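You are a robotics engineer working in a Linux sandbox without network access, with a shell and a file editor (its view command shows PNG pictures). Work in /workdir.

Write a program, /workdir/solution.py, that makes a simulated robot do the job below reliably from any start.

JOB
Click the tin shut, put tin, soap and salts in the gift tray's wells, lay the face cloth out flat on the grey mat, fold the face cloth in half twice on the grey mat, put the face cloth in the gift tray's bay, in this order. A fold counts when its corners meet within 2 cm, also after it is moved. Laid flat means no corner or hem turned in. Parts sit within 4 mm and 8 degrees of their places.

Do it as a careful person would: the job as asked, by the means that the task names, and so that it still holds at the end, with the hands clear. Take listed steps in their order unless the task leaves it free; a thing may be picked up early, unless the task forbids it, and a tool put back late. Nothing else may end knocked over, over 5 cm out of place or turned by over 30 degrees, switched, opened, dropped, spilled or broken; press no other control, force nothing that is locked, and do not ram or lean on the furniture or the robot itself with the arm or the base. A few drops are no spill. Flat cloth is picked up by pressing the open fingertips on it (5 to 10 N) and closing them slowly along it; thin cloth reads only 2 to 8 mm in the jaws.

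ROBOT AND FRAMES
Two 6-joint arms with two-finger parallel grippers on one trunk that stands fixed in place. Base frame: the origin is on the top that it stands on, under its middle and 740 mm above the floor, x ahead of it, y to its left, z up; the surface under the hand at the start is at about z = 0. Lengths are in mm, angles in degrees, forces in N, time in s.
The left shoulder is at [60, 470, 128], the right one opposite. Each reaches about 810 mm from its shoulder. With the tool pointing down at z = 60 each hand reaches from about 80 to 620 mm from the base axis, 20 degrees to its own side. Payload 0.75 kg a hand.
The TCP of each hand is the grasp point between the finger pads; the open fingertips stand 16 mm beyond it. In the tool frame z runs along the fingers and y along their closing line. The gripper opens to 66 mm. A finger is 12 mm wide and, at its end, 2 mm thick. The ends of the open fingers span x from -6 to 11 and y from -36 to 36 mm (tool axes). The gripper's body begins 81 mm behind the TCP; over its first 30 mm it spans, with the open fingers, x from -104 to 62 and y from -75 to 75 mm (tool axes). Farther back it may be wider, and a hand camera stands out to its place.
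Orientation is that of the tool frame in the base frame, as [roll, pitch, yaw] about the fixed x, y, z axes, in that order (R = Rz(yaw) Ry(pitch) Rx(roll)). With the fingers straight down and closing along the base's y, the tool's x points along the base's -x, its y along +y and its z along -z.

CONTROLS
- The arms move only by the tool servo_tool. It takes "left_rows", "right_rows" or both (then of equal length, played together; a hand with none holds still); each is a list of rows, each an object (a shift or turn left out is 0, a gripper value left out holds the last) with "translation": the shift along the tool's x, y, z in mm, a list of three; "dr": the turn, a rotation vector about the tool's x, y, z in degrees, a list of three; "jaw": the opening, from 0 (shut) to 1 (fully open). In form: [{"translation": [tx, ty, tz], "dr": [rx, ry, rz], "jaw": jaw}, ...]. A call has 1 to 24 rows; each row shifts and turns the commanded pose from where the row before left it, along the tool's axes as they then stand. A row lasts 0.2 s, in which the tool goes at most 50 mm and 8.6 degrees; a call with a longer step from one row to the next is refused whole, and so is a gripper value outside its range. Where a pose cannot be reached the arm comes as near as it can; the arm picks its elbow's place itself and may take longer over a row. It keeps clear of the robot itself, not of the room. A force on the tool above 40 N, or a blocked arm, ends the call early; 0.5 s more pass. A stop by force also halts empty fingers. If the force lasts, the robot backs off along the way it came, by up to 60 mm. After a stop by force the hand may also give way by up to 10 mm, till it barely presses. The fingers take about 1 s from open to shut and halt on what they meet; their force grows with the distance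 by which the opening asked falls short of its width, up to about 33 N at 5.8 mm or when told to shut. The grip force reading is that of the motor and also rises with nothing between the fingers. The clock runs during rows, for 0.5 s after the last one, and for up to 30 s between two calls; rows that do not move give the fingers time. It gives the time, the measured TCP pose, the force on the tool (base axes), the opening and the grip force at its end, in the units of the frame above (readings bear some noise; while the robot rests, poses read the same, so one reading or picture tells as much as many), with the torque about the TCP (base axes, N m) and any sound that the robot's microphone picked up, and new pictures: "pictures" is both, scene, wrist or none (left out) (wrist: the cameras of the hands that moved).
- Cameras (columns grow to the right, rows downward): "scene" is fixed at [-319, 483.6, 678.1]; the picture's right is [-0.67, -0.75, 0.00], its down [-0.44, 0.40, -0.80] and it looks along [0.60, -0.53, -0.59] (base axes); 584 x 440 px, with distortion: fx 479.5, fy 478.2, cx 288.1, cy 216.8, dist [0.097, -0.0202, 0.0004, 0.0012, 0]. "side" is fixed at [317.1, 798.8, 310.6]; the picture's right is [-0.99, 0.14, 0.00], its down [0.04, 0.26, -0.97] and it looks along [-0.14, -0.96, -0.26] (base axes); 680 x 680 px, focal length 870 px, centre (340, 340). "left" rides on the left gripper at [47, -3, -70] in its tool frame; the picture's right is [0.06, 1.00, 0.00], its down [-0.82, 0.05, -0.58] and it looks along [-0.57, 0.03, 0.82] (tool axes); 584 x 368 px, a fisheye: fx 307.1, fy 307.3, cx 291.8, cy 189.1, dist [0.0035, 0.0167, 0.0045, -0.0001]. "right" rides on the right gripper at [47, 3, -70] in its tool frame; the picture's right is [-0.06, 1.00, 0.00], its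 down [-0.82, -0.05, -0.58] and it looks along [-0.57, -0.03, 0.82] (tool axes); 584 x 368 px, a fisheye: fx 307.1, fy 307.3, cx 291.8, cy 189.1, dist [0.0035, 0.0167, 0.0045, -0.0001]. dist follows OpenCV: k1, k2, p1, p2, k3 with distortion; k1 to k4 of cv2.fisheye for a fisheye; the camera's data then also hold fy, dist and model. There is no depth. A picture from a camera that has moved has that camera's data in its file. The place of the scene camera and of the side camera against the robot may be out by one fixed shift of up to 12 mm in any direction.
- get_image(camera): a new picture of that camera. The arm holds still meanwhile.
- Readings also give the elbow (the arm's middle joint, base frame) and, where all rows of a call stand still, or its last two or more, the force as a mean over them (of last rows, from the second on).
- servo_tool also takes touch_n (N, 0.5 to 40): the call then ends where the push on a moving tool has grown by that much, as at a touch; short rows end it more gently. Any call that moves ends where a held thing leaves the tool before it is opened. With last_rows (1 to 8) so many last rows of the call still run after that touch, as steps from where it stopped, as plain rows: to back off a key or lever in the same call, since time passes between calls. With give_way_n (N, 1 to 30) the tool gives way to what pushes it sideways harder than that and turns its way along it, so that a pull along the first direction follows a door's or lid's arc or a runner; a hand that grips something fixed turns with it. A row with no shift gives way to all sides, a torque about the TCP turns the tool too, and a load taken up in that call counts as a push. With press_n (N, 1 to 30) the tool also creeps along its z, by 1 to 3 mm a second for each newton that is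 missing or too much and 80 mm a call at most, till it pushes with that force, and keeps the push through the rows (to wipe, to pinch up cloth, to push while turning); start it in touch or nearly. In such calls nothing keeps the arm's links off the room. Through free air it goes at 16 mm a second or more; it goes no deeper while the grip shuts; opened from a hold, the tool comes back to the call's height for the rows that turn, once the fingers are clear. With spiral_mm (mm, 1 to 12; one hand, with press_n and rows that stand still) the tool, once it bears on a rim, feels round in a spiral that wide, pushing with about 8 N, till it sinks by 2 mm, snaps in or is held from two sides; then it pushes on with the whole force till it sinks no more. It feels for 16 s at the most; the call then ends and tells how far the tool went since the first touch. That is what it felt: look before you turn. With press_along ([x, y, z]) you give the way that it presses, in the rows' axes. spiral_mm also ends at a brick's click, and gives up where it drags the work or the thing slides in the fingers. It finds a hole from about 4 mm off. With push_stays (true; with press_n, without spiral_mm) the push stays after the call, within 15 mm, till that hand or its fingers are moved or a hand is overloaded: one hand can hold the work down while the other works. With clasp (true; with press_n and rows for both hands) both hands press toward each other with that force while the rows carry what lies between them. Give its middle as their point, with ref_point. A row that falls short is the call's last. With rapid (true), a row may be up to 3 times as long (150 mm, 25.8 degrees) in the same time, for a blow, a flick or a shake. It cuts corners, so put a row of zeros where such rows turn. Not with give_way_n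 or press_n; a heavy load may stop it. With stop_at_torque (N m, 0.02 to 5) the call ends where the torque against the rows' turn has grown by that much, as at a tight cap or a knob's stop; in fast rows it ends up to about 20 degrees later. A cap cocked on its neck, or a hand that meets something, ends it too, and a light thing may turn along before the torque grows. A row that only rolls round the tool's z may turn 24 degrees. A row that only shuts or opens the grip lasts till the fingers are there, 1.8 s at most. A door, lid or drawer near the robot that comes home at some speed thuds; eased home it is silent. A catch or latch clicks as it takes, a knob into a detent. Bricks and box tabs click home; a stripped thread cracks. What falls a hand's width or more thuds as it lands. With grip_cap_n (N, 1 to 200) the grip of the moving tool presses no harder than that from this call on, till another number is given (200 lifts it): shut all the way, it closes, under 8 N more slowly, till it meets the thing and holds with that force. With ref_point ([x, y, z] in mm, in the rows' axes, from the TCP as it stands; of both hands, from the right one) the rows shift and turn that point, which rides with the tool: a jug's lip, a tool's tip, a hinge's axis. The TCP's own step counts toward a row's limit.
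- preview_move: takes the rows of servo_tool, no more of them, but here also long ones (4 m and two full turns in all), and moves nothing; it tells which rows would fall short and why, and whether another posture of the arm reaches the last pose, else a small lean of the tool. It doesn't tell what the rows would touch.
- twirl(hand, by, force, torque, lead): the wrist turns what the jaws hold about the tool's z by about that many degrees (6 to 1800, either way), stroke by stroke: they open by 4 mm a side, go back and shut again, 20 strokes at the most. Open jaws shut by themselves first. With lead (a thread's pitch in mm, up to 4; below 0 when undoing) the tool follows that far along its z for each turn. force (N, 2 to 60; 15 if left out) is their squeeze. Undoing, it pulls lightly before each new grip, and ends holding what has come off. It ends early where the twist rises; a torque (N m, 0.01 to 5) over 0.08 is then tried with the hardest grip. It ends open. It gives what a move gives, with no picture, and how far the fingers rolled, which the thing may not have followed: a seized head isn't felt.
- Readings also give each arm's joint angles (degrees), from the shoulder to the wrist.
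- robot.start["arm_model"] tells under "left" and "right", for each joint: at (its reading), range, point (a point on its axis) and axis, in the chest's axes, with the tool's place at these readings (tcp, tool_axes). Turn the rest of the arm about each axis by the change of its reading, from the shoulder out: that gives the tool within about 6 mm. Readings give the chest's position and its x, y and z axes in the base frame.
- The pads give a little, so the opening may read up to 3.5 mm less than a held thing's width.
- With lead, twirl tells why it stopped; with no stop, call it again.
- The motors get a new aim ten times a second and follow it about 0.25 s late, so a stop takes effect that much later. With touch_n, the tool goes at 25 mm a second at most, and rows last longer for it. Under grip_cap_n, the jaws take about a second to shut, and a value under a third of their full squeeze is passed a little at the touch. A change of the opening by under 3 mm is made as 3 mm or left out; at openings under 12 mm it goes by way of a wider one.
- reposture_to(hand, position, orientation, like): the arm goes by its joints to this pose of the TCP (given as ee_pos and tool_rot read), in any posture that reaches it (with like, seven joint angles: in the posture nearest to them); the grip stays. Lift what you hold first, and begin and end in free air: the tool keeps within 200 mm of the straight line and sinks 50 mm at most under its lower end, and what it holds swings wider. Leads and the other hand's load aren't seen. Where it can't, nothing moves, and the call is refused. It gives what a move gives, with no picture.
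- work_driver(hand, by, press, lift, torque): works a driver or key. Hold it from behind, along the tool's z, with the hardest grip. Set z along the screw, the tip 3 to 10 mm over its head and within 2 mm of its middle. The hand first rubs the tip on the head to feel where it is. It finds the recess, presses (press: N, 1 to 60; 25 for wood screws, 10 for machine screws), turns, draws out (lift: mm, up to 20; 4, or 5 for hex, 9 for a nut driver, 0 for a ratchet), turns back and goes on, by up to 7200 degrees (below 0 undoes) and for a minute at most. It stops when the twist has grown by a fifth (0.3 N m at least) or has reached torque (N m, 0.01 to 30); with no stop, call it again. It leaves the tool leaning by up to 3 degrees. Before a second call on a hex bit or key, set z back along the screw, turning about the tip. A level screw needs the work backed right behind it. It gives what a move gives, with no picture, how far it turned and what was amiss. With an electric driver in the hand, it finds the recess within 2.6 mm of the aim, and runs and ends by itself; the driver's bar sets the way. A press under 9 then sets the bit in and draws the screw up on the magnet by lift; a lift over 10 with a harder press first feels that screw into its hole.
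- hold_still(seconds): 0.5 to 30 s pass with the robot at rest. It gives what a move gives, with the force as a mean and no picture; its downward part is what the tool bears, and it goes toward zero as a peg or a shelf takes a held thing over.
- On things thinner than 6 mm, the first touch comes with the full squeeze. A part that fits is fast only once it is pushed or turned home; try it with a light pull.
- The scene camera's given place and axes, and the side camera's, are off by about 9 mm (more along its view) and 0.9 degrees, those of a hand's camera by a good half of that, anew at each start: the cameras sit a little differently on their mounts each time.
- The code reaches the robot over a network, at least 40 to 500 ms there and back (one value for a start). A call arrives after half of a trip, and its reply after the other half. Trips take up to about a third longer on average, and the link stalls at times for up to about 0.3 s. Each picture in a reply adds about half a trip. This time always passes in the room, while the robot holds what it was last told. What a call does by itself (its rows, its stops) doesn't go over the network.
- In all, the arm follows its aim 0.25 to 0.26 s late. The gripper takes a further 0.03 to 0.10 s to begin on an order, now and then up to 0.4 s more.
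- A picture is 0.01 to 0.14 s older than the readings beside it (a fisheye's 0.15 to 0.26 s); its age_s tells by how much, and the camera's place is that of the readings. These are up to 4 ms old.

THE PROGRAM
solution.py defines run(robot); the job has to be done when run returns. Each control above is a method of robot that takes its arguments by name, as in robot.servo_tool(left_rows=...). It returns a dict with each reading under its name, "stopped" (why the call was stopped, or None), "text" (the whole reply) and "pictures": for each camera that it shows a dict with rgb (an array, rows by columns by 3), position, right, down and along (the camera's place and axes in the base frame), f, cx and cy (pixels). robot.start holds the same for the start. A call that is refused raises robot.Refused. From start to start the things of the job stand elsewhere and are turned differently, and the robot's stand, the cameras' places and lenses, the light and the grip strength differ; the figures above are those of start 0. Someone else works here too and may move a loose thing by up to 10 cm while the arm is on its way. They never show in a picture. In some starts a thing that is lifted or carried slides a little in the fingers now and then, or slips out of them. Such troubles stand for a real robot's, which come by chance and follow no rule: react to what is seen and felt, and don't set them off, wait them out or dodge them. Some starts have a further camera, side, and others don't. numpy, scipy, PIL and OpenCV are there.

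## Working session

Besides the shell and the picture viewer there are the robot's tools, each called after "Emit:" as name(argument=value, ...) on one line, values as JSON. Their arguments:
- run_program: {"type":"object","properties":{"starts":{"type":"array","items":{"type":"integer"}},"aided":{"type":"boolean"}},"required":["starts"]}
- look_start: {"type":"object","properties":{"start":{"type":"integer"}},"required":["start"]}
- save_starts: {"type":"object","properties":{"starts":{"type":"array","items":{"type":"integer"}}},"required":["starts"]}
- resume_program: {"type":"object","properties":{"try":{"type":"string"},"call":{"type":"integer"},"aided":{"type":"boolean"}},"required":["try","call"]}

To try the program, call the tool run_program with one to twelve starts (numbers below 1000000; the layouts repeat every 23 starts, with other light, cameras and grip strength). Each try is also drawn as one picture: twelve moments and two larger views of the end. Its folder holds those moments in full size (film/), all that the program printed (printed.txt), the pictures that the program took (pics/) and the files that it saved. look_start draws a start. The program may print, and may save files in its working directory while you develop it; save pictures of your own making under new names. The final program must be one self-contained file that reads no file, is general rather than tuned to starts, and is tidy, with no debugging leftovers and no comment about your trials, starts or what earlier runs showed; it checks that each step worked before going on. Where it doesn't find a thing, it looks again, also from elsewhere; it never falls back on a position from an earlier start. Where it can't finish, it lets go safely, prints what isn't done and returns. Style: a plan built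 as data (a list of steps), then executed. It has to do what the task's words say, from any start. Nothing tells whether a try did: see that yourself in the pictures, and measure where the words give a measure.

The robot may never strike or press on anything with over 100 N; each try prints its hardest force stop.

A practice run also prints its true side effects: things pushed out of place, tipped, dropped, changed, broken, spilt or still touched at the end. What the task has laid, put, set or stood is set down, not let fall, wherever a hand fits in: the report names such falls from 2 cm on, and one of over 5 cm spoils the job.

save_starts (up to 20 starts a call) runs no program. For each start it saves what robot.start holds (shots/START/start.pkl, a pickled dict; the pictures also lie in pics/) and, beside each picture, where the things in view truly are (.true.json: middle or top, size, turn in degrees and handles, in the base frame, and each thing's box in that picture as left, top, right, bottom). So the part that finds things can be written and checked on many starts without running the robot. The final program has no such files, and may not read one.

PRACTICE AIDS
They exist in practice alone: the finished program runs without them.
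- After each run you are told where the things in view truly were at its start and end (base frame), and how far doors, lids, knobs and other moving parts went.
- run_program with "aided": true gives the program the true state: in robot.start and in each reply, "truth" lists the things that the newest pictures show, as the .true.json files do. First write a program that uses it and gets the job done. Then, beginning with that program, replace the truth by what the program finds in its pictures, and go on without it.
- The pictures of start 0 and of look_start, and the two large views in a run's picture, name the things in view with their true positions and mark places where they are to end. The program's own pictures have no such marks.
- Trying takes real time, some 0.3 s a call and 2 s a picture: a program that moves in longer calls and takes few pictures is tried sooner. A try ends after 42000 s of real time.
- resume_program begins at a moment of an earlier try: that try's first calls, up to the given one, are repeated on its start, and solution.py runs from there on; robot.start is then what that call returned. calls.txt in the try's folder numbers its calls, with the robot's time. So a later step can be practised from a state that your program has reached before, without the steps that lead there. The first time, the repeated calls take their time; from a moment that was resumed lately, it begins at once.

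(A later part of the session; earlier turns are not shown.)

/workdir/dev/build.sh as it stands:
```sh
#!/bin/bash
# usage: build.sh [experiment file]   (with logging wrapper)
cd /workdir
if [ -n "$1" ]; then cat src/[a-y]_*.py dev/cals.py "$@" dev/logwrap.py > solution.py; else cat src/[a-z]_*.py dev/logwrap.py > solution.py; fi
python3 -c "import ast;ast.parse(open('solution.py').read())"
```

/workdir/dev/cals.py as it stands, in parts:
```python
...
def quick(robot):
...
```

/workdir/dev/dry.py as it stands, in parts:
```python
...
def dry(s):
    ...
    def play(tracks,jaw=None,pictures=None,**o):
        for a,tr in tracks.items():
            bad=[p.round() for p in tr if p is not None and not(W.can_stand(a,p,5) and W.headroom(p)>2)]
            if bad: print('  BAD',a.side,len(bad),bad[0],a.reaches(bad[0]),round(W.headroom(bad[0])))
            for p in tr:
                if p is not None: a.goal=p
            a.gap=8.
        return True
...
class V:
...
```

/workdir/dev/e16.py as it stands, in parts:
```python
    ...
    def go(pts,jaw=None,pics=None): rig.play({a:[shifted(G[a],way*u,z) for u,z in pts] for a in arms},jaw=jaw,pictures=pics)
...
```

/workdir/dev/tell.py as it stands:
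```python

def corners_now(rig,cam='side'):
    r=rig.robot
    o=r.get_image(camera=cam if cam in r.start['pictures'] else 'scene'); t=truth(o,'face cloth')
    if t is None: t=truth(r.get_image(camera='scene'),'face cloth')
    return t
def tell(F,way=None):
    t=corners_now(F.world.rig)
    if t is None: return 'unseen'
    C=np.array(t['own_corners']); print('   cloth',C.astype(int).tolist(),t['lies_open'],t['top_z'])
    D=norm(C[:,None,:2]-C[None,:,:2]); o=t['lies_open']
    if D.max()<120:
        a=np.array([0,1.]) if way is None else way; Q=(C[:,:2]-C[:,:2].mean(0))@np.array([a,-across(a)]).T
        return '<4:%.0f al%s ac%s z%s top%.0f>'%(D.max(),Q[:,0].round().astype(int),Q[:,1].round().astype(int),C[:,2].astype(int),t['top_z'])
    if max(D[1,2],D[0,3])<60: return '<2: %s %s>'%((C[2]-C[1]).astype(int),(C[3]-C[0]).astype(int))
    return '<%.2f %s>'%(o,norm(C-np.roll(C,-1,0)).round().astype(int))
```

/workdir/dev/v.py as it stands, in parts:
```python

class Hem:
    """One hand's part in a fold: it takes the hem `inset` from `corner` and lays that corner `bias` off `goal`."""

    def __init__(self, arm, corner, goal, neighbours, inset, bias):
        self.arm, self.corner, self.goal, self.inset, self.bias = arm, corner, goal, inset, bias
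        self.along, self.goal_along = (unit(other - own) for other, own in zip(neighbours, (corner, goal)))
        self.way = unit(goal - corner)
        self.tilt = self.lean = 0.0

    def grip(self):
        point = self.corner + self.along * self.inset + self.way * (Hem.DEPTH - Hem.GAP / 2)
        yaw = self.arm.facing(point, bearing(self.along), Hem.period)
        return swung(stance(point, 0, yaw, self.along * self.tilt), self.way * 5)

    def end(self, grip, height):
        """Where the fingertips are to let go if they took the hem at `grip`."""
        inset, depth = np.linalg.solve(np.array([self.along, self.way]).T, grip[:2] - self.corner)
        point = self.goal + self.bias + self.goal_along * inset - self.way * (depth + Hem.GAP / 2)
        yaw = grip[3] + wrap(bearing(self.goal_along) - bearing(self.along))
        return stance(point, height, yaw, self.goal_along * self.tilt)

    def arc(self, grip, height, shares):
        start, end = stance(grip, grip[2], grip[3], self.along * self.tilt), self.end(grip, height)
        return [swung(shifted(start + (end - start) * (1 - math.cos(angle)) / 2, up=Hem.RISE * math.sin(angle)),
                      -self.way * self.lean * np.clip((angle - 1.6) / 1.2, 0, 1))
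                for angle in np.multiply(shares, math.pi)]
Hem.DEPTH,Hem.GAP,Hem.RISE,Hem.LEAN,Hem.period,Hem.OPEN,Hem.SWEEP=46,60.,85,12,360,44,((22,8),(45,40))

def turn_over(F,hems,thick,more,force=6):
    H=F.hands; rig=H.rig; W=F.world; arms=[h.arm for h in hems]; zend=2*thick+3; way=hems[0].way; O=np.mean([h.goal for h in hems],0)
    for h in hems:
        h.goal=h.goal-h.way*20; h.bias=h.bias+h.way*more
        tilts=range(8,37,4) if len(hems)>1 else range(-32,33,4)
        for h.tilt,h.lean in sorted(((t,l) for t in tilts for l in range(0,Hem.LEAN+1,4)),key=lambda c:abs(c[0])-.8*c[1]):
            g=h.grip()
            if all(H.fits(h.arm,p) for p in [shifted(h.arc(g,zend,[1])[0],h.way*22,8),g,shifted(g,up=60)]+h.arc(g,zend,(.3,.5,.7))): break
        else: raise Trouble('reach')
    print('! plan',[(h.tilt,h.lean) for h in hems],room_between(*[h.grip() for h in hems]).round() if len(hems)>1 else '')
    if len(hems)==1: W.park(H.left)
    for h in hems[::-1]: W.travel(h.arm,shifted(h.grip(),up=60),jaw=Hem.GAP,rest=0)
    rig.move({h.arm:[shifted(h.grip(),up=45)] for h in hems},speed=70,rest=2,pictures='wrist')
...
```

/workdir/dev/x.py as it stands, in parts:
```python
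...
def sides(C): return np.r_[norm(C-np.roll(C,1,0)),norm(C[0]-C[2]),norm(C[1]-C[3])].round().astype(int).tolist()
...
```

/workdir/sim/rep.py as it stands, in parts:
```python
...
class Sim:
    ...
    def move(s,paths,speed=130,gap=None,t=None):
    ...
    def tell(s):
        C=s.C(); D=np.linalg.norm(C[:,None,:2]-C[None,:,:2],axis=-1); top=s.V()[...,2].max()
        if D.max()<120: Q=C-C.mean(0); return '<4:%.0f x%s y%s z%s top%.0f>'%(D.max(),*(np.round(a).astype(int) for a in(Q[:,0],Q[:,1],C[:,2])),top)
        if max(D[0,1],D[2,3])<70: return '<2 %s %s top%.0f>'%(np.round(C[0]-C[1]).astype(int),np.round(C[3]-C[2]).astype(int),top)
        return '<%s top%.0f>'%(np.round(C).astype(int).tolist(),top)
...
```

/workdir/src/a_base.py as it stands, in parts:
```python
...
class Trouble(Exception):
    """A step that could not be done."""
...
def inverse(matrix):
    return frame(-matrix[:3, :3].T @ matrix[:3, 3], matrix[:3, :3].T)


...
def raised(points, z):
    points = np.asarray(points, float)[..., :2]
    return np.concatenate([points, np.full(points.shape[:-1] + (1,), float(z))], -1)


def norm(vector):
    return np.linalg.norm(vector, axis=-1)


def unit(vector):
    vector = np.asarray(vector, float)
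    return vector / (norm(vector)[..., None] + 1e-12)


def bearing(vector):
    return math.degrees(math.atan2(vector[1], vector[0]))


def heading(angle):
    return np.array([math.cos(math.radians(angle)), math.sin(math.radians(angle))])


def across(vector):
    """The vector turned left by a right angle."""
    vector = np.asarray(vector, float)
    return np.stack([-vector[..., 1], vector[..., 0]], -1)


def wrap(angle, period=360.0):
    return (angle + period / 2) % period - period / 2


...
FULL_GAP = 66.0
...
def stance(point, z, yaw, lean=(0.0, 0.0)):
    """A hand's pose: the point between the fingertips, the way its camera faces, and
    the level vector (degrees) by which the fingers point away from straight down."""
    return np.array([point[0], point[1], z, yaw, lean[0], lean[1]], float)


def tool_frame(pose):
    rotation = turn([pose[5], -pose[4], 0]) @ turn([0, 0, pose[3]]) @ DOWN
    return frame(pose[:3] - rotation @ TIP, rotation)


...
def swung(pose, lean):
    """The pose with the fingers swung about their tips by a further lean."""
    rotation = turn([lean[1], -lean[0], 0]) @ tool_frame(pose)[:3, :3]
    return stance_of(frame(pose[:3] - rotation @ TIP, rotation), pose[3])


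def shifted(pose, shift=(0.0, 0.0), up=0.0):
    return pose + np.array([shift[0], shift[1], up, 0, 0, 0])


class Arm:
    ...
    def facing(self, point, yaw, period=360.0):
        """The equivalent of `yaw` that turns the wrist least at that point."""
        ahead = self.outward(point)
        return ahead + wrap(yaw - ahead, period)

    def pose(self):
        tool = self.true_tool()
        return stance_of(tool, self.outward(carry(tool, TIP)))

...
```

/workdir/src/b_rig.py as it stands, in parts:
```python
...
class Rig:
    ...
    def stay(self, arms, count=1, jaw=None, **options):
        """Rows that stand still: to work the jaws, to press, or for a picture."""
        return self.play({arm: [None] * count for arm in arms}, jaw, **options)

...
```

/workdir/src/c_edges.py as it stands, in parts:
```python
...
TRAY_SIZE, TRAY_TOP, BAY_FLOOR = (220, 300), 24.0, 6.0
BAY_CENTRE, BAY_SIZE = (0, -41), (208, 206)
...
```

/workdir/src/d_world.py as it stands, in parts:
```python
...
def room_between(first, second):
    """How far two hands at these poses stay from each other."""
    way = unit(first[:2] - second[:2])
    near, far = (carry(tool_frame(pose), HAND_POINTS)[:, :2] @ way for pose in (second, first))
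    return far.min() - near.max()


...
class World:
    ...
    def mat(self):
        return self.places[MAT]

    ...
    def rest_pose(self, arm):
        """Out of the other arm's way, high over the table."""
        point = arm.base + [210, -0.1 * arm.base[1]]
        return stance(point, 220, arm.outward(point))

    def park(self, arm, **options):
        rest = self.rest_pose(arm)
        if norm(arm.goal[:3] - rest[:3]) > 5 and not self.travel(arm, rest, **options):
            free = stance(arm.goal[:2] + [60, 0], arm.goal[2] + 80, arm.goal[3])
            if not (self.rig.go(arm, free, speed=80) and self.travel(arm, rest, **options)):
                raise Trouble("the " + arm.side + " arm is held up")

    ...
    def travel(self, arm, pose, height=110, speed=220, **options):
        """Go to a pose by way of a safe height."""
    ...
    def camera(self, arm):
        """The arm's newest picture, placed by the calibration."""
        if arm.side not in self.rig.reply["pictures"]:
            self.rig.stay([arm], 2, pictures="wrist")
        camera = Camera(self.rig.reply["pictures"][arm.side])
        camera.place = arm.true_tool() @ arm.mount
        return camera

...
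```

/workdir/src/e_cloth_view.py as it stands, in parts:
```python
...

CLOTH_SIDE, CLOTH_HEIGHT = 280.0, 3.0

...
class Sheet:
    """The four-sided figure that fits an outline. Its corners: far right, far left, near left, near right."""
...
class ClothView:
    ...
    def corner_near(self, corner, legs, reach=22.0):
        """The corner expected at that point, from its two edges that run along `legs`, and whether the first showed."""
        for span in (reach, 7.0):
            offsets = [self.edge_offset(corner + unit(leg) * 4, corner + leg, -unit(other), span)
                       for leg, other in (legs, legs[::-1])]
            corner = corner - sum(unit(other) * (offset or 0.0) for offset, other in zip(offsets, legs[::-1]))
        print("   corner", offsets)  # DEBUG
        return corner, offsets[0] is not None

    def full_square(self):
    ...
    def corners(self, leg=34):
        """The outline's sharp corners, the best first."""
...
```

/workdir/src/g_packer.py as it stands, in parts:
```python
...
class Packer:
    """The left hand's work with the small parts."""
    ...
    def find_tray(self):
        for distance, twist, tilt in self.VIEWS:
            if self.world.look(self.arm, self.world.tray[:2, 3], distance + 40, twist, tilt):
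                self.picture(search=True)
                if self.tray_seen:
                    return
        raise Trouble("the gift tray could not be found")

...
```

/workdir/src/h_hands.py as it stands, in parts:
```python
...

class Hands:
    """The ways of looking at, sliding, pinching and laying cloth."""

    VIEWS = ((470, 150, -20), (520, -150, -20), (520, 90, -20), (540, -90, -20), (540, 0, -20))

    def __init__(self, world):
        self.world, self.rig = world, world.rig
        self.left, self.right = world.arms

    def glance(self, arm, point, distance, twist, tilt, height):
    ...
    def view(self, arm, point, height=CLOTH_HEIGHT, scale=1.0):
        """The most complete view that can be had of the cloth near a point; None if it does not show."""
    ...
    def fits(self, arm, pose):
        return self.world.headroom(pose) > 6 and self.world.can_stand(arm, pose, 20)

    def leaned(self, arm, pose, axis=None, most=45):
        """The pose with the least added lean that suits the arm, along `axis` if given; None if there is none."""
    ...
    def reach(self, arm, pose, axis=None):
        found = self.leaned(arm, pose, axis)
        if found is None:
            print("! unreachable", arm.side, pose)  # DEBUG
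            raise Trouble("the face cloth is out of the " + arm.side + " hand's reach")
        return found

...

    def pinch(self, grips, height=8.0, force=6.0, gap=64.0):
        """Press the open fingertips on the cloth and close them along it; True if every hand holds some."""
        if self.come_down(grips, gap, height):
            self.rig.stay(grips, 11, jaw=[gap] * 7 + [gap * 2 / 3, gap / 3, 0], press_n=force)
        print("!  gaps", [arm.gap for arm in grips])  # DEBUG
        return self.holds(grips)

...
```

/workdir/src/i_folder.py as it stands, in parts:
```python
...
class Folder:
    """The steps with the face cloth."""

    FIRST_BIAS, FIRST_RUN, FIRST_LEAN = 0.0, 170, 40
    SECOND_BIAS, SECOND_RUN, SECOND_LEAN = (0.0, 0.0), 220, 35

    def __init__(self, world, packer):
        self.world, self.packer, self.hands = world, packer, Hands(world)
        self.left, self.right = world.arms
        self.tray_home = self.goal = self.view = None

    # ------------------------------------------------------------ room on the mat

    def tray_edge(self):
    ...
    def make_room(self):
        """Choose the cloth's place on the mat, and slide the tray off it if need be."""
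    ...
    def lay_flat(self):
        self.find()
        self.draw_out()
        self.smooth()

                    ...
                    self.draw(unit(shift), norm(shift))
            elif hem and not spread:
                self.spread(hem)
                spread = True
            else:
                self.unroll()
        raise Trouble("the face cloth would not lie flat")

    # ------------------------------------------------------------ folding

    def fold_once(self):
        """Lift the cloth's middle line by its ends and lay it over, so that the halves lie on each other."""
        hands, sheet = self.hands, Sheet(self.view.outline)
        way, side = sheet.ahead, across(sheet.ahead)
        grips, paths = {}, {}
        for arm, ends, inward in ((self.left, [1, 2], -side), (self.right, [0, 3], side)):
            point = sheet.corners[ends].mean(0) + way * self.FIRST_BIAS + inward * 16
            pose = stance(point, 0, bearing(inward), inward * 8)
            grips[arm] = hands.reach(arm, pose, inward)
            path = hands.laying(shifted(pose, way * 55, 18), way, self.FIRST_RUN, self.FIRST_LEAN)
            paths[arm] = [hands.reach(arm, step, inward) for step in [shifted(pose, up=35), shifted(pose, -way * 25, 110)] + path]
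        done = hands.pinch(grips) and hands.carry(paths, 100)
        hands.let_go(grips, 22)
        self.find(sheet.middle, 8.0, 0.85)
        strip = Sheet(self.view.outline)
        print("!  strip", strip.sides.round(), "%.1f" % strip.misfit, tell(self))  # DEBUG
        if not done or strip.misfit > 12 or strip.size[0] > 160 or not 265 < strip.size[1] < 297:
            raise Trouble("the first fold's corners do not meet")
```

Emit:
resume_program(try="025_start13", call=51, aided=true)

```text
start 13: the program ran to its end; ended at 136 s after 5 calls; force stops 0; side effects: none; picture: runs/027_start13/film.png
truly, at the start (base frame, mm): scrub tin middle [195.0, 181.0, 23.0], turned 40.0 degrees; soap bar middle [330.0, 170.0, 20.0], turned 32.0 degrees; bath salt tube middle [271.0, 246.0, 37.0], turned 40.0 degrees; tin lid middle [258.0, 107.0, 12.0], turned 40.0 degrees; face cloth middle [306.0, -482.0, 23.0], its own corners [[293.0, -555.0, 7.0], [358.0, -481.0, 3.0], [296.0, -343.0, 3.0], [228.0, -554.0, 4.0]], 32% lying open; grey mat top [185.0, -210.0, 0.0], turned 90.0 degrees; gift tray's bay top [267.0, 171.0, 6.0], turned 40.0 degrees; gift tray middle [241.0, 203.0, 12.0], turned 40.0 degrees
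truly, at the end (base frame, mm): scrub tin middle [195.0, 181.0, 23.0], turned 40.0 degrees; soap bar middle [330.0, 170.0, 20.0], turned 32.0 degrees; bath salt tube middle [271.0, 246.0, 37.0], turned 40.0 degrees; tin lid middle [258.0, 107.0, 12.0], turned 40.0 degrees; face cloth middle [162.0, -190.0, 7.0], its own corners [[105.0, -332.0, 3.0], [72.0, -314.0, 4.0], [106.0, -45.0, 17.0], [106.0, -54.0, 4.0]], 53% lying open; grey mat top [185.0, -210.0, 0.0], turned 90.0 degrees; gift tray's bay top [267.0, 171.0, 6.0], turned 40.0 degrees; gift tray middle [241.0, 203.0, 12.0], turned 40.0 degrees
wall 26 s | ! V 0 / ! down [array([153., -77.,  21.]), array([ 135., -295.,   14.])] -4,-137,3 -34,-119,22 -51,138,21 -6,141,5 / ! open -4,-137,3 -4,-108,51 -22,144,38 -6,141,5 / ! done -5,-137,3 28,-119,4 -6,150,17 -6,141,4
```

Emit:
resume_program(try="025_start13", call=51, aided=true)

```text
start 13: the program ran to its end; ended at 137 s after 5 calls; force stops 0; side effects: none; picture: runs/028_start13/film.png
truly, at the start (base frame, mm): scrub tin middle [195.0, 181.0, 23.0], turned 40.0 degrees; soap bar middle [330.0, 170.0, 20.0], turned 32.0 degrees; bath salt tube middle [271.0, 246.0, 37.0], turned 40.0 degrees; tin lid middle [258.0, 107.0, 12.0], turned 40.0 degrees; face cloth middle [306.0, -482.0, 23.0], its own corners [[293.0, -555.0, 7.0], [358.0, -481.0, 3.0], [296.0, -343.0, 3.0], [228.0, -554.0, 4.0]], 32% lying open; grey mat top [185.0, -210.0, 0.0], turned 90.0 degrees; gift tray's bay top [267.0, 171.0, 6.0], turned 40.0 degrees; gift tray middle [241.0, 203.0, 12.0], turned 40.0 degrees
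truly, at the end (base frame, mm): scrub tin middle [195.0, 181.0, 23.0], turned 40.0 degrees; soap bar middle [330.0, 170.0, 20.0], turned 32.0 degrees; bath salt tube middle [271.0, 246.0, 37.0], turned 40.0 degrees; tin lid middle [258.0, 107.0, 12.0], turned 40.0 degrees; face cloth middle [162.0, -190.0, 7.0], its own corners [[105.0, -332.0, 3.0], [72.0, -314.0, 5.0], [106.0, -46.0, 18.0], [105.0, -54.0, 4.0]], 53% lying open; grey mat top [185.0, -210.0, 0.0], turned 90.0 degrees; gift tray's bay top [267.0, 171.0, 6.0], turned 40.0 degrees; gift tray middle [241.0, 203.0, 12.0], turned 40.0 degrees
wall 24 s | ! V 1 / ! down [array([153., -77.,  21.]), array([ 135., -295.,   14.])] -4,-137,3 -34,-119,22 -51,138,21 -6,141,5 / ! open -5,-137,3 28,-119,5 -6,149,18 -5,141,4 / ! done -5,-137,3 28,-119,5 -6,149,18 -5,141,4
```

Emit:
resume_program(try="025_start13", call=51, aided=true)

```text
start 13: the program ran to its end; ended at 137 s after 5 calls; force stops 0; side effects: none; picture: runs/029_start13/film.png
truly, at the start (base frame, mm): scrub tin middle [195.0, 181.0, 23.0], turned 40.0 degrees; soap bar middle [330.0, 170.0, 20.0], turned 32.0 degrees; bath salt tube middle [271.0, 246.0, 37.0], turned 40.0 degrees; tin lid middle [258.0, 107.0, 12.0], turned 40.0 degrees; face cloth middle [306.0, -482.0, 23.0], its own corners [[293.0, -555.0, 7.0], [358.0, -481.0, 3.0], [296.0, -343.0, 3.0], [228.0, -554.0, 4.0]], 32% lying open; grey mat top [185.0, -210.0, 0.0], turned 90.0 degrees; gift tray's bay top [267.0, 171.0, 6.0], turned 40.0 degrees; gift tray middle [241.0, 203.0, 12.0], turned 40.0 degrees
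truly, at the end (base frame, mm): scrub tin middle [195.0, 181.0, 23.0], turned 40.0 degrees; soap bar middle [330.0, 170.0, 20.0], turned 32.0 degrees; bath salt tube middle [271.0, 246.0, 37.0], turned 40.0 degrees; tin lid middle [258.0, 107.0, 12.0], turned 40.0 degrees; face cloth middle [162.0, -190.0, 7.0], its own corners [[105.0, -332.0, 3.0], [72.0, -314.0, 5.0], [107.0, -46.0, 18.0], [106.0, -54.0, 4.0]], 53% lying open; grey mat top [185.0, -210.0, 0.0], turned 90.0 degrees; gift tray's bay top [267.0, 171.0, 6.0], turned 40.0 degrees; gift tray middle [241.0, 203.0, 12.0], turned 40.0 degrees
wall 21 s | ! V 2 / ! down [array([153., -77.,  21.]), array([ 135., -295.,   14.])] -4,-137,3 -34,-119,22 -51,138,21 -6,141,5 / ! open -5,-137,3 28,-119,5 -7,149,18 -6,141,4 / ! done -5,-137,3 28,-119,5 -7,149,18 -6,141,4
```

```bash
cd /workdir
python3 - <<'E'
import re
p='/workdir/src/i_folder.py'; s=open(p).read()
s=s[:s.index("    # ------------------------------------------------------------ folding")]
s=s.replace('''    FIRST_BIAS, FIRST_RUN, FIRST_LEAN = 0.0, 170, 40
    SECOND_BIAS, SECOND_RUN, SECOND_LEAN = (0.0, 0.0), 220, 35
''','''    SKEW, FOLDED_X = 7.0, 150.0
''')
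s+='''    # ------------------------------------------------------------ folding

    def fold_once(self):
        """Turn the far hem over toward the robot, askew by what the second fold will take back."""
        sheet = Sheet(self.view.outline)
        far_right, far_left, near_left, near_right = sheet.corners
        side = unit(near_left - near_right)
        way, twist = across(side), -math.degrees(2 * self.SKEW / CLOTH_SIDE)
        hems = [Hem(self.left, (far_left, far_right), (near_left, near_right), 25, 1, (side - way) * self.SKEW, twist),
                Hem(self.right, (far_right, far_left), (near_right, near_left), 25, 1, (side + way) * self.SKEW, twist)]
        self.hands.turn_over(hems, self.FOLDED_X - min(near_left[0], near_right[0]) - Hem.DRAG)
        self.find(hems[0].lying - side * 140 - way * 70, 2 * LAYER - 3, 0.8)
        strip = Sheet(self.view.outline)
        print("!  strip", strip.sides.round(), "%.1f" % strip.misfit)  # DEBUG
        if strip.misfit > 14 or strip.size[0] > 160 or not 265 < strip.size[1] < 300:
            raise Trouble("the first fold's corners do not meet")

    def fold_twice(self):
        """Turn the strip's right end over onto its left end."""
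        strip = Sheet(self.view.outline)
        far_right, far_left, near_left, near_right = strip.corners
        hem = Hem(self.right, (near_right, far_right), (near_left, far_left), 54, 2, length=strip.size[1])
        self.hands.turn_over([hem], 0)
        self.find(hem.lying + (hem.along - hem.way) * 70, 3 * LAYER, 0.65)
        square = Sheet(self.view.outline)
        print("!  square", square.sides.round(), "%.1f" % square.misfit)  # DEBUG
        if square.misfit > 16 or square.size.max() > 165:
            raise Trouble("the second fold's corners do not meet")

    # ------------------------------------------------------------ packing

    def ways_into_bay(self, yaw, depth):
        """Paths that lay the hanging cloth along a diagonal of the bay, the easiest first."""
        hands, tray, paths = self.hands, self.world.tray, []
        hanging = CLOTH_SIDE / math.sqrt(2) - depth
        for quarter in range(4):
            inward = heading(bearing(tray[:, 0]) + 45 + 90 * quarter)
            end = carry(tray, raised(BAY_CENTRE, 0))[:2] - inward * (hanging - depth) / 2
            end = stance(end, BAY_FLOOR + 5, self.left.facing(end, bearing(inward) + yaw))
            path = [hands.leaned(self.left, shifted(end, inward * hanging * run, hanging * rise), most=21)
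                    for run, rise in ((1, 1.35), (1, 1), (0.9, 0.75), (0.6, 0.45), (0.3, 0.2), (0.1, 0.06), (0, 0))]
            if all(pose is not None for pose in path):
                paths.append(path)
        return sorted(paths, key=lambda path: abs(path[0][3] - self.left.goal[3]) + 4 * norm(np.array(path)[:, 4:]).max())

    def pack(self, depth=26):
        """Take the folded cloth by its four corners, so that they stay together, and lay it in the bay."""
        hands, arm = self.hands, self.left
        self.packer.find_tray()
        square = Sheet(self.view.outline)
        corner, legs = square.corners[2], unit(square.corners[[1, 3]] - square.corners[2])
        inward = unit(legs.sum(0))
        grip = hands.reach(arm, stance(corner + inward * depth, 0, arm.facing(corner, bearing(inward), 180)), inward)
        self.world.park(self.right)
        self.world.travel(arm, hands.reach(arm, shifted(grip, up=60)), jaw=FULL_GAP, rest=2, pictures="wrist")
        seen = ClothView(self.world.camera(arm), 2 * LAYER).corner_near(corner, legs * 60)
        print("!  stack", None if seen is None else (seen - corner).round(1), tell(self))  # DEBUG
        if seen is None:
            raise Trouble("the folded face cloth's corners do not show")
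        grip = shifted(grip, seen - corner)
        paths = self.ways_into_bay(grip[3] - bearing(inward), depth)
        if not paths:
            raise Trouble("the bay is out of reach")
        hands.pinch({arm: grip}, 5, 2.5, FULL_GAP)
        print("!  took", arm.gap, tell(self))  # DEBUG
        hands.carry({arm: [hands.reach(arm, shifted(grip, inward * run, rise))
                           for run, rise in ((3, 45), (25, 110), (70, 180), (90, 240))]}, 90)
        print("!  hang", arm.gap, tell(self))  # DEBUG
        self.world.travel(arm, paths[0][0], height=240, speed=120)
        hands.carry({arm: paths[0][1:]}, 90)
        print("!  laid", arm.gap, tell(self))  # DEBUG
        self.rig.stay([arm], 5, jaw=FULL_GAP)
        hands.rise([arm])
        self.view = hands.view(arm, carry(self.world.tray, raised(BAY_CENTRE, 0))[:2], BAY_FLOOR + 3 * LAYER, 0.7)
        print("!  bay", tell(self), carry(inverse(self.world.tray), trueC(self))[:, :2].mean(0).round())  # DEBUG
'''
open(p,'w').write(s)

p='/workdir/src/h_hands.py'; s=open(p).read()
s=s[:s.index("    def pinch(self")]
s=s.replace('''class Hands:
''','''class Hem:
    """One hand's part in a fold. It takes the hem `inset` from a corner, one finger beyond the hem, and turns it
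    over till that corner lies `bias` off the lying one. Both come with their neighbours along their hems."""

    DEPTH, GAP, DRAG, RISE = 46.0, 60.0, 25.0, 85.0
    CURL = {1: 17.0, 2: 17.0}

    def __init__(self, arm, corners, lying, inset, layers, bias=(0.0, 0.0), twist=0.0, length=CLOTH_SIDE):
        self.arm, self.inset, self.layers, self.bias, self.length = arm, inset, layers, bias, length
        self.corner, self.along = corners[0], unit(corners[1] - corners[0])
        self.lying, self.lying_along = lying[0], unit(lying[1] - lying[0])
        self.side = np.sign(across(self.along) @ (self.lying - self.corner))
        self.way = across(self.along) * self.side
        self.twist = twist + wrap(bearing(self.lying_along) - bearing(self.along))
        self.tilt, self.taut = 0.0, None

    def upright(self):
        point = self.corner + self.along * self.inset + self.way * (self.DEPTH - self.GAP / 2)
        return stance(point, 0, self.arm.facing(point, bearing(self.along)), self.along * self.tilt)

    def grip(self, height=0.0):
        """The pose for the pinch, leaning so that one finger meets the cloth as the other meets the mat."""
        return swung(shifted(self.upright(), up=height), self.way * (2 + 2.5 * self.layers))

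    def drawn(self, draw):
        return shifted(self.upright(), -self.way * draw, LAYER * self.layers + 6)

    def end(self):
        """Where to let go. The flap in the jaws is what the taut cloth lacks of its length."""
        flap = self.length - (self.lying - self.taut[:2]) @ self.way + self.CURL[self.layers]
        along = heading(bearing(self.along) + self.twist)
        point = self.lying + self.bias + along * self.inset - across(along) * self.side * flap
        return stance(point, 2 * LAYER * self.layers + 3, self.taut[3] + self.twist, along * self.tilt)

    def arc(self, tenths):
        end = self.end()
        return [shifted(self.taut + (end - self.taut) * (1 - math.cos(angle)) / 2, up=self.RISE * math.sin(angle))
                for angle in np.multiply(tenths, math.pi / 10)]

    def release(self):
        """The poses by which the front finger makes way for the flap while the jaws open."""
        end = self.end()
        return [shifted(end, self.way * FULL_GAP / 2 * min(step / 5, 1)) for step in range(1, 8)]

    def poses(self, draw):
        """The poses that the fold is expected to pass."""
        trial = copy.copy(self)
        trial.taut, trial.lying = self.drawn(draw), self.lying - self.way * (draw + self.DRAG)
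        last = trial.release()[-1]
        return [trial.taut, last, self.grip(), self.grip(60), shifted(last, up=50)] + trial.arc((2, 4, 6, 8))


class Hands:
''')
s+='''    def pinch(self, grips, height, force, gap):
        """Press the open fingertips down from `height` over their poses and close them slowly."""
        down = np.mean([-tool_frame(pose)[2, :3] for pose in grips.values()], 0)
        if all(self.rig.move({arm: [shifted(pose, up=up)] for arm, pose in grips.items()}, speed=70, rest=0)
               for up in (height + 9, height)):
            self.rig.stay(grips, 11, jaw=[gap] * 7 + [gap * 2 / 3, gap / 3, 0], press_n=force,
                          press_along=unit(down).tolist())
        if not self.holds(grips):
            raise Trouble("the face cloth was not caught")

    def holds(self, arms):
        return all(2.5 < arm.gap < 40 for arm in arms)

    def carry(self, paths, speed, **options):
        if not (self.rig.move(paths, speed=speed, **options) and self.holds(paths)):
            raise Trouble("the face cloth slipped from the fingers")

    def fit_hems(self, hems, draw):
        """Lean the hands so that they can reach the whole fold; the draw, cut short if need be."""
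        for draw in np.r_[np.arange(draw, 10, -12), 10]:
            for tilt in sorted(range(-36, 37, 4), key=abs):
                for hem in hems:
                    hem.tilt = tilt
                poses = [hem.poses(draw) for hem in hems]
                if ((len(hems) == 1 or min(room_between(*pair) for pair in zip(*poses)) > 35)
                        and all(self.fits(hem.arm, pose) for hem, own in zip(hems, poses) for pose in own)):
                    return draw
        raise Trouble("the face cloth's hem is out of reach")

    def sight_corner(self, hem, corner, legs):
        found = ClothView(self.world.camera(hem.arm), LAYER * hem.layers / 2).corner_near(corner, legs)
        print("!  corner", None if found is None else (found - corner).round(1))  # DEBUG
        return found

    def turn_over(self, hems, draw):
        """Pinch the hems, draw the cloth taut, carry them over onto the lying corners and let the flaps fall."""
        rig, arms, thickness = self.rig, [hem.arm for hem in hems], LAYER * hems[0].layers
        draw = self.fit_hems(hems, draw)
        print("!  plan", hems[0].tilt, round(draw), uv(self, hems[0].way, hems[0].lying))  # DEBUG
        if self.left not in arms:
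            self.world.park(self.left)
        for hem in hems[::-1]:
            self.world.travel(hem.arm, hem.grip(60), jaw=Hem.GAP, rest=0)
        rig.move({hem.arm: [hem.grip(45)] for hem in hems}, speed=70, rest=2, pictures="wrist")
        for hem in hems:
            hem.corner = self.sight_corner(hem, hem.corner, (hem.along * (hem.inset + 35), hem.way * 50))
            if hem.corner is None:
                raise Trouble("the face cloth is not where it was")
        self.pinch({hem.arm: hem.grip() for hem in hems}, thickness + 3, 6, Hem.GAP)
        print("!  took", [arm.gap for arm in arms], [(hem.arm.pose() - hem.grip())[:3].round() for hem in hems], uv(self, hems[0].way, hems[0].lying))  # DEBUG
        for hem in hems:
            hem.inset = (hem.arm.pose()[:2] - hem.corner) @ hem.along
        self.carry({hem.arm: [hem.drawn(3), hem.drawn(draw)] for hem in hems}, 70)
        for hem in hems:
            hem.taut = np.r_[hem.arm.pose()[:3], hem.arm.goal[3:]]
            hem.lying = hem.lying - hem.way * (draw + Hem.DRAG)
        print("!  taut", [hem.taut[:3].round(1) for hem in hems], uv(self, hems[0].way, hems[0].lying))  # DEBUG
        self.carry({hem.arm: hem.arc(range(1, 6)) for hem in hems}, 90, rest=2, pictures="wrist")
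        for hem in hems:
            seen = self.sight_corner(hem, hem.lying, (hem.lying_along * max(hem.inset, 50), -hem.way * 50))
            hem.lying = hem.lying if seen is None else seen
        print("!  apex", ["%.1f" % (hem.length - (hem.lying - hem.taut[:2]) @ hem.way) for hem in hems], uv(self, hems[0].way, hems[0].lying))  # DEBUG
        self.carry({hem.arm: hem.arc(range(6, 10)) for hem in hems}, 80, rest=0)
        self.carry({hem.arm: [hem.end()] for hem in hems}, 60, pictures="wrist")  # DEBUG pictures
        print("!  down", [(arm.pose() - arm.goal)[:3].round() for arm in arms], uv(self, hems[0].way, hems[0].lying))  # DEBUG
        rig.play({hem.arm: hem.release() for hem in hems}, jaw=FULL_GAP)
        rig.move({arm: [shifted(arm.goal, up=45)] for arm in arms}, speed=80, rest=2, pictures="wrist")
        print("!  done", uv(self, hems[0].way, hems[0].lying), tell(self, hems[0].way))  # DEBUG
'''
open(p,'w').write(s)

p='/workdir/src/e_cloth_view.py'; s=open(p).read()
s=s.replace("CLOTH_SIDE, CLOTH_HEIGHT = 280.0, 3.0","CLOTH_SIDE, CLOTH_HEIGHT, LAYER = 280.0, 3.0, 6.0")
s=s.replace('''The corner expected at that point, from its two edges that run along `legs`, and whether the first showed.''','''The corner expected at that point, from its two edges that run along `legs`; None if neither shows.''')
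s=s.replace("        return corner, offsets[0] is not None\n","        return None if offsets == [None, None] else corner\n")
open(p,'w').write(s)
E
cat > dev/w.py <<'E'

def trueC(F):
    t=corners_now(F.world.rig); return np.array(t['own_corners'],float) if t else np.zeros((4,3))
def uv(F,way,o=None):
    C=trueC(F); Q=(C[:,:2]-(C[:,:2].mean(0) if o is None else o))@np.array([way,-across(way)]).T
    print('   true',C.astype(int).tolist(),'way',np.round(way,4).tolist(),'o',None if o is None else np.round(o,1).tolist())
    return ' '.join('%d,%d,%d'%(round(a),round(b),round(z)) for (a,b),z in zip(Q,C[:,2]))
def variant():
    import fcntl
    with open('/workdir/tmp/count.txt','a+') as f:
        fcntl.flock(f,fcntl.LOCK_EX); f.seek(0); n=len(f.read()); f.write('x')
    return n
E
cat > dev/t29.py <<'E'
exec(open('/workdir/dev/dry.py').read())
uv=tell=lambda *a:''; trueC=lambda F:np.zeros((4,3))
import builtins
def print(*a,**k):
    if any(w in str(a[0]) for w in('bent','BAD','==','unreach','trouble','plan')): builtins.print(*a,end=' ')
class ClothView:
    def __init__(s,*a): pass
    def corner_near(s,c,*a): return c
for s in range(20):
    builtins.print(); print('==',s); F=dry(s); F.world.camera=lambda a:None; F.view=V(F.goal,(279,279)); F.packer.find_tray=lambda:None
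    sizes=[(142,286),(142,142)]
    def find(p,*a): F.view=V(p,sizes.pop(0)); builtins.print(p.round(),end=' ')
    F.find=find; F.hands.view=lambda *a:None
    try:
        F.fold_once(); F.fold_twice(); F.pack()
    except Trouble as e: print('trouble',e)
E
time python3 dev/t29.py
```

```text
== 0 !  plan 20 40  [ 220. -190.] !  plan 0 10  [ 219. -152.] Traceback (most recent call last):
  File "/workdir/dev/t29.py", line 15, in <module>
    F.fold_once(); F.fold_twice(); F.pack()
                                   ~~~~~~^^
  File "/workdir/src/i_folder.py", line 218, in pack
    self.rig.stay([arm], 5, jaw=FULL_GAP)
    ^^^^^^^^
AttributeError: 'Folder' object has no attribute 'rig'

real	0m1.242s
user	0m1.257s
sys	0m0.067s
```

```bash
cd /workdir && sed -i 's/        self.rig.stay(\[arm\], 5, jaw=FULL_GAP)/        hands.rig.stay([arm], 5, jaw=FULL_GAP)/' src/i_folder.py && time python3 dev/t29.py
```

```text
== 0 !  plan 20 40  [ 220. -190.] !  plan 0 10  [ 219. -152.] 
== 1 !  plan 8 40  [ 220. -140.] !  plan 0 10  [ 219. -102.] 
== 2 !  plan 8 40  [ 220. -140.] !  plan 0 10  [ 219. -102.] 
== 3 !  plan 20 40  [ 220. -195.] !  plan 0 10  [ 219. -157.]   BAD left 1 [ 166. -105.   14.  -45.    0.    0.] False 74   BAD left 1 [ 166. -105.    5.  -45.    0.    0.] False 66   BAD left 1 [ 167. -106.   18.  -45.    0.   -1.] False 78 
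== 4 !  plan 20 40  [ 220. -195.] !  plan 0 10  [ 219. -157.] 
== 5 !  plan 8 40  [220. -90.] !  plan 0 10  [219. -52.] 
== 6 !  plan 8 40  [ 220. -140.] !  plan 0 10  [ 219. -102.] 
== 7 !  plan 20 40  [ 220. -195.] !  plan 0 10  [ 219. -157.] 
== 8 !  plan 20 40  [ 220. -190.] !  plan 0 10  [ 219. -152.] 
== 9 !  plan 20 40  [ 220. -195.] !  plan 0 10  [ 219. -157.] 
== 10 !  plan 8 40  [ 220. -140.] !  plan 0 10  [ 219. -102.] 
== 11 !  plan 20 40  [ 220. -195.] !  plan 0 10  [ 219. -157.] 
== 12 !  plan 20 40  [ 220. -195.] !  plan 0 10  [ 219. -157.] 
== 13 !  plan 20 40  [ 220. -195.] !  plan 0 10  [ 219. -157.] 
== 14 !  plan 8 40  [ 220. -140.] !  plan 0 10  [ 219. -102.] 
== 15 !  plan 8 40  [ 220. -140.] !  plan 0 10  [ 219. -102.] 
== 16 !  plan 8 40  [ 220. -140.] !  plan 0 10  [ 219. -102.] 
== 17 !  plan 20 40  [ 220. -195.] !  plan 0 10  [ 219. -157.] 
== 18 !  plan 20 40  [ 220. -190.] !  plan 0 10  [ 219. -152.] 
== 19 !  plan 20 90  [ 220. -190.] !  plan 0 10  [ 219. -152.] 
real	0m12.062s
user	0m12.102s
sys	0m0.128s
```

```bash
cd /workdir && cat > dev/e17.py <<'E'

def run(robot):
    s,rig,W,L,R=quick(robot); P=Packer(W); F=Folder(W,P)
    rig.move({arm:[W.rest_pose(arm)] for arm in W.arms},speed=220,jaw=FULL_GAP)
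    try:
        F.make_room(); F.lay_flat(); print('! V')
        for step in(F.fold_once,F.fold_twice,F.pack):
            try: step()
            except Trouble as e:
                print('! trouble',e)
                if 'meet' not in str(e): break
    except Trouble as e: print('! trouble',e)
ECHO=0
E
dev/build.sh dev/tell.py dev/w.py dev/e17.py
```

```text
(no output)
```

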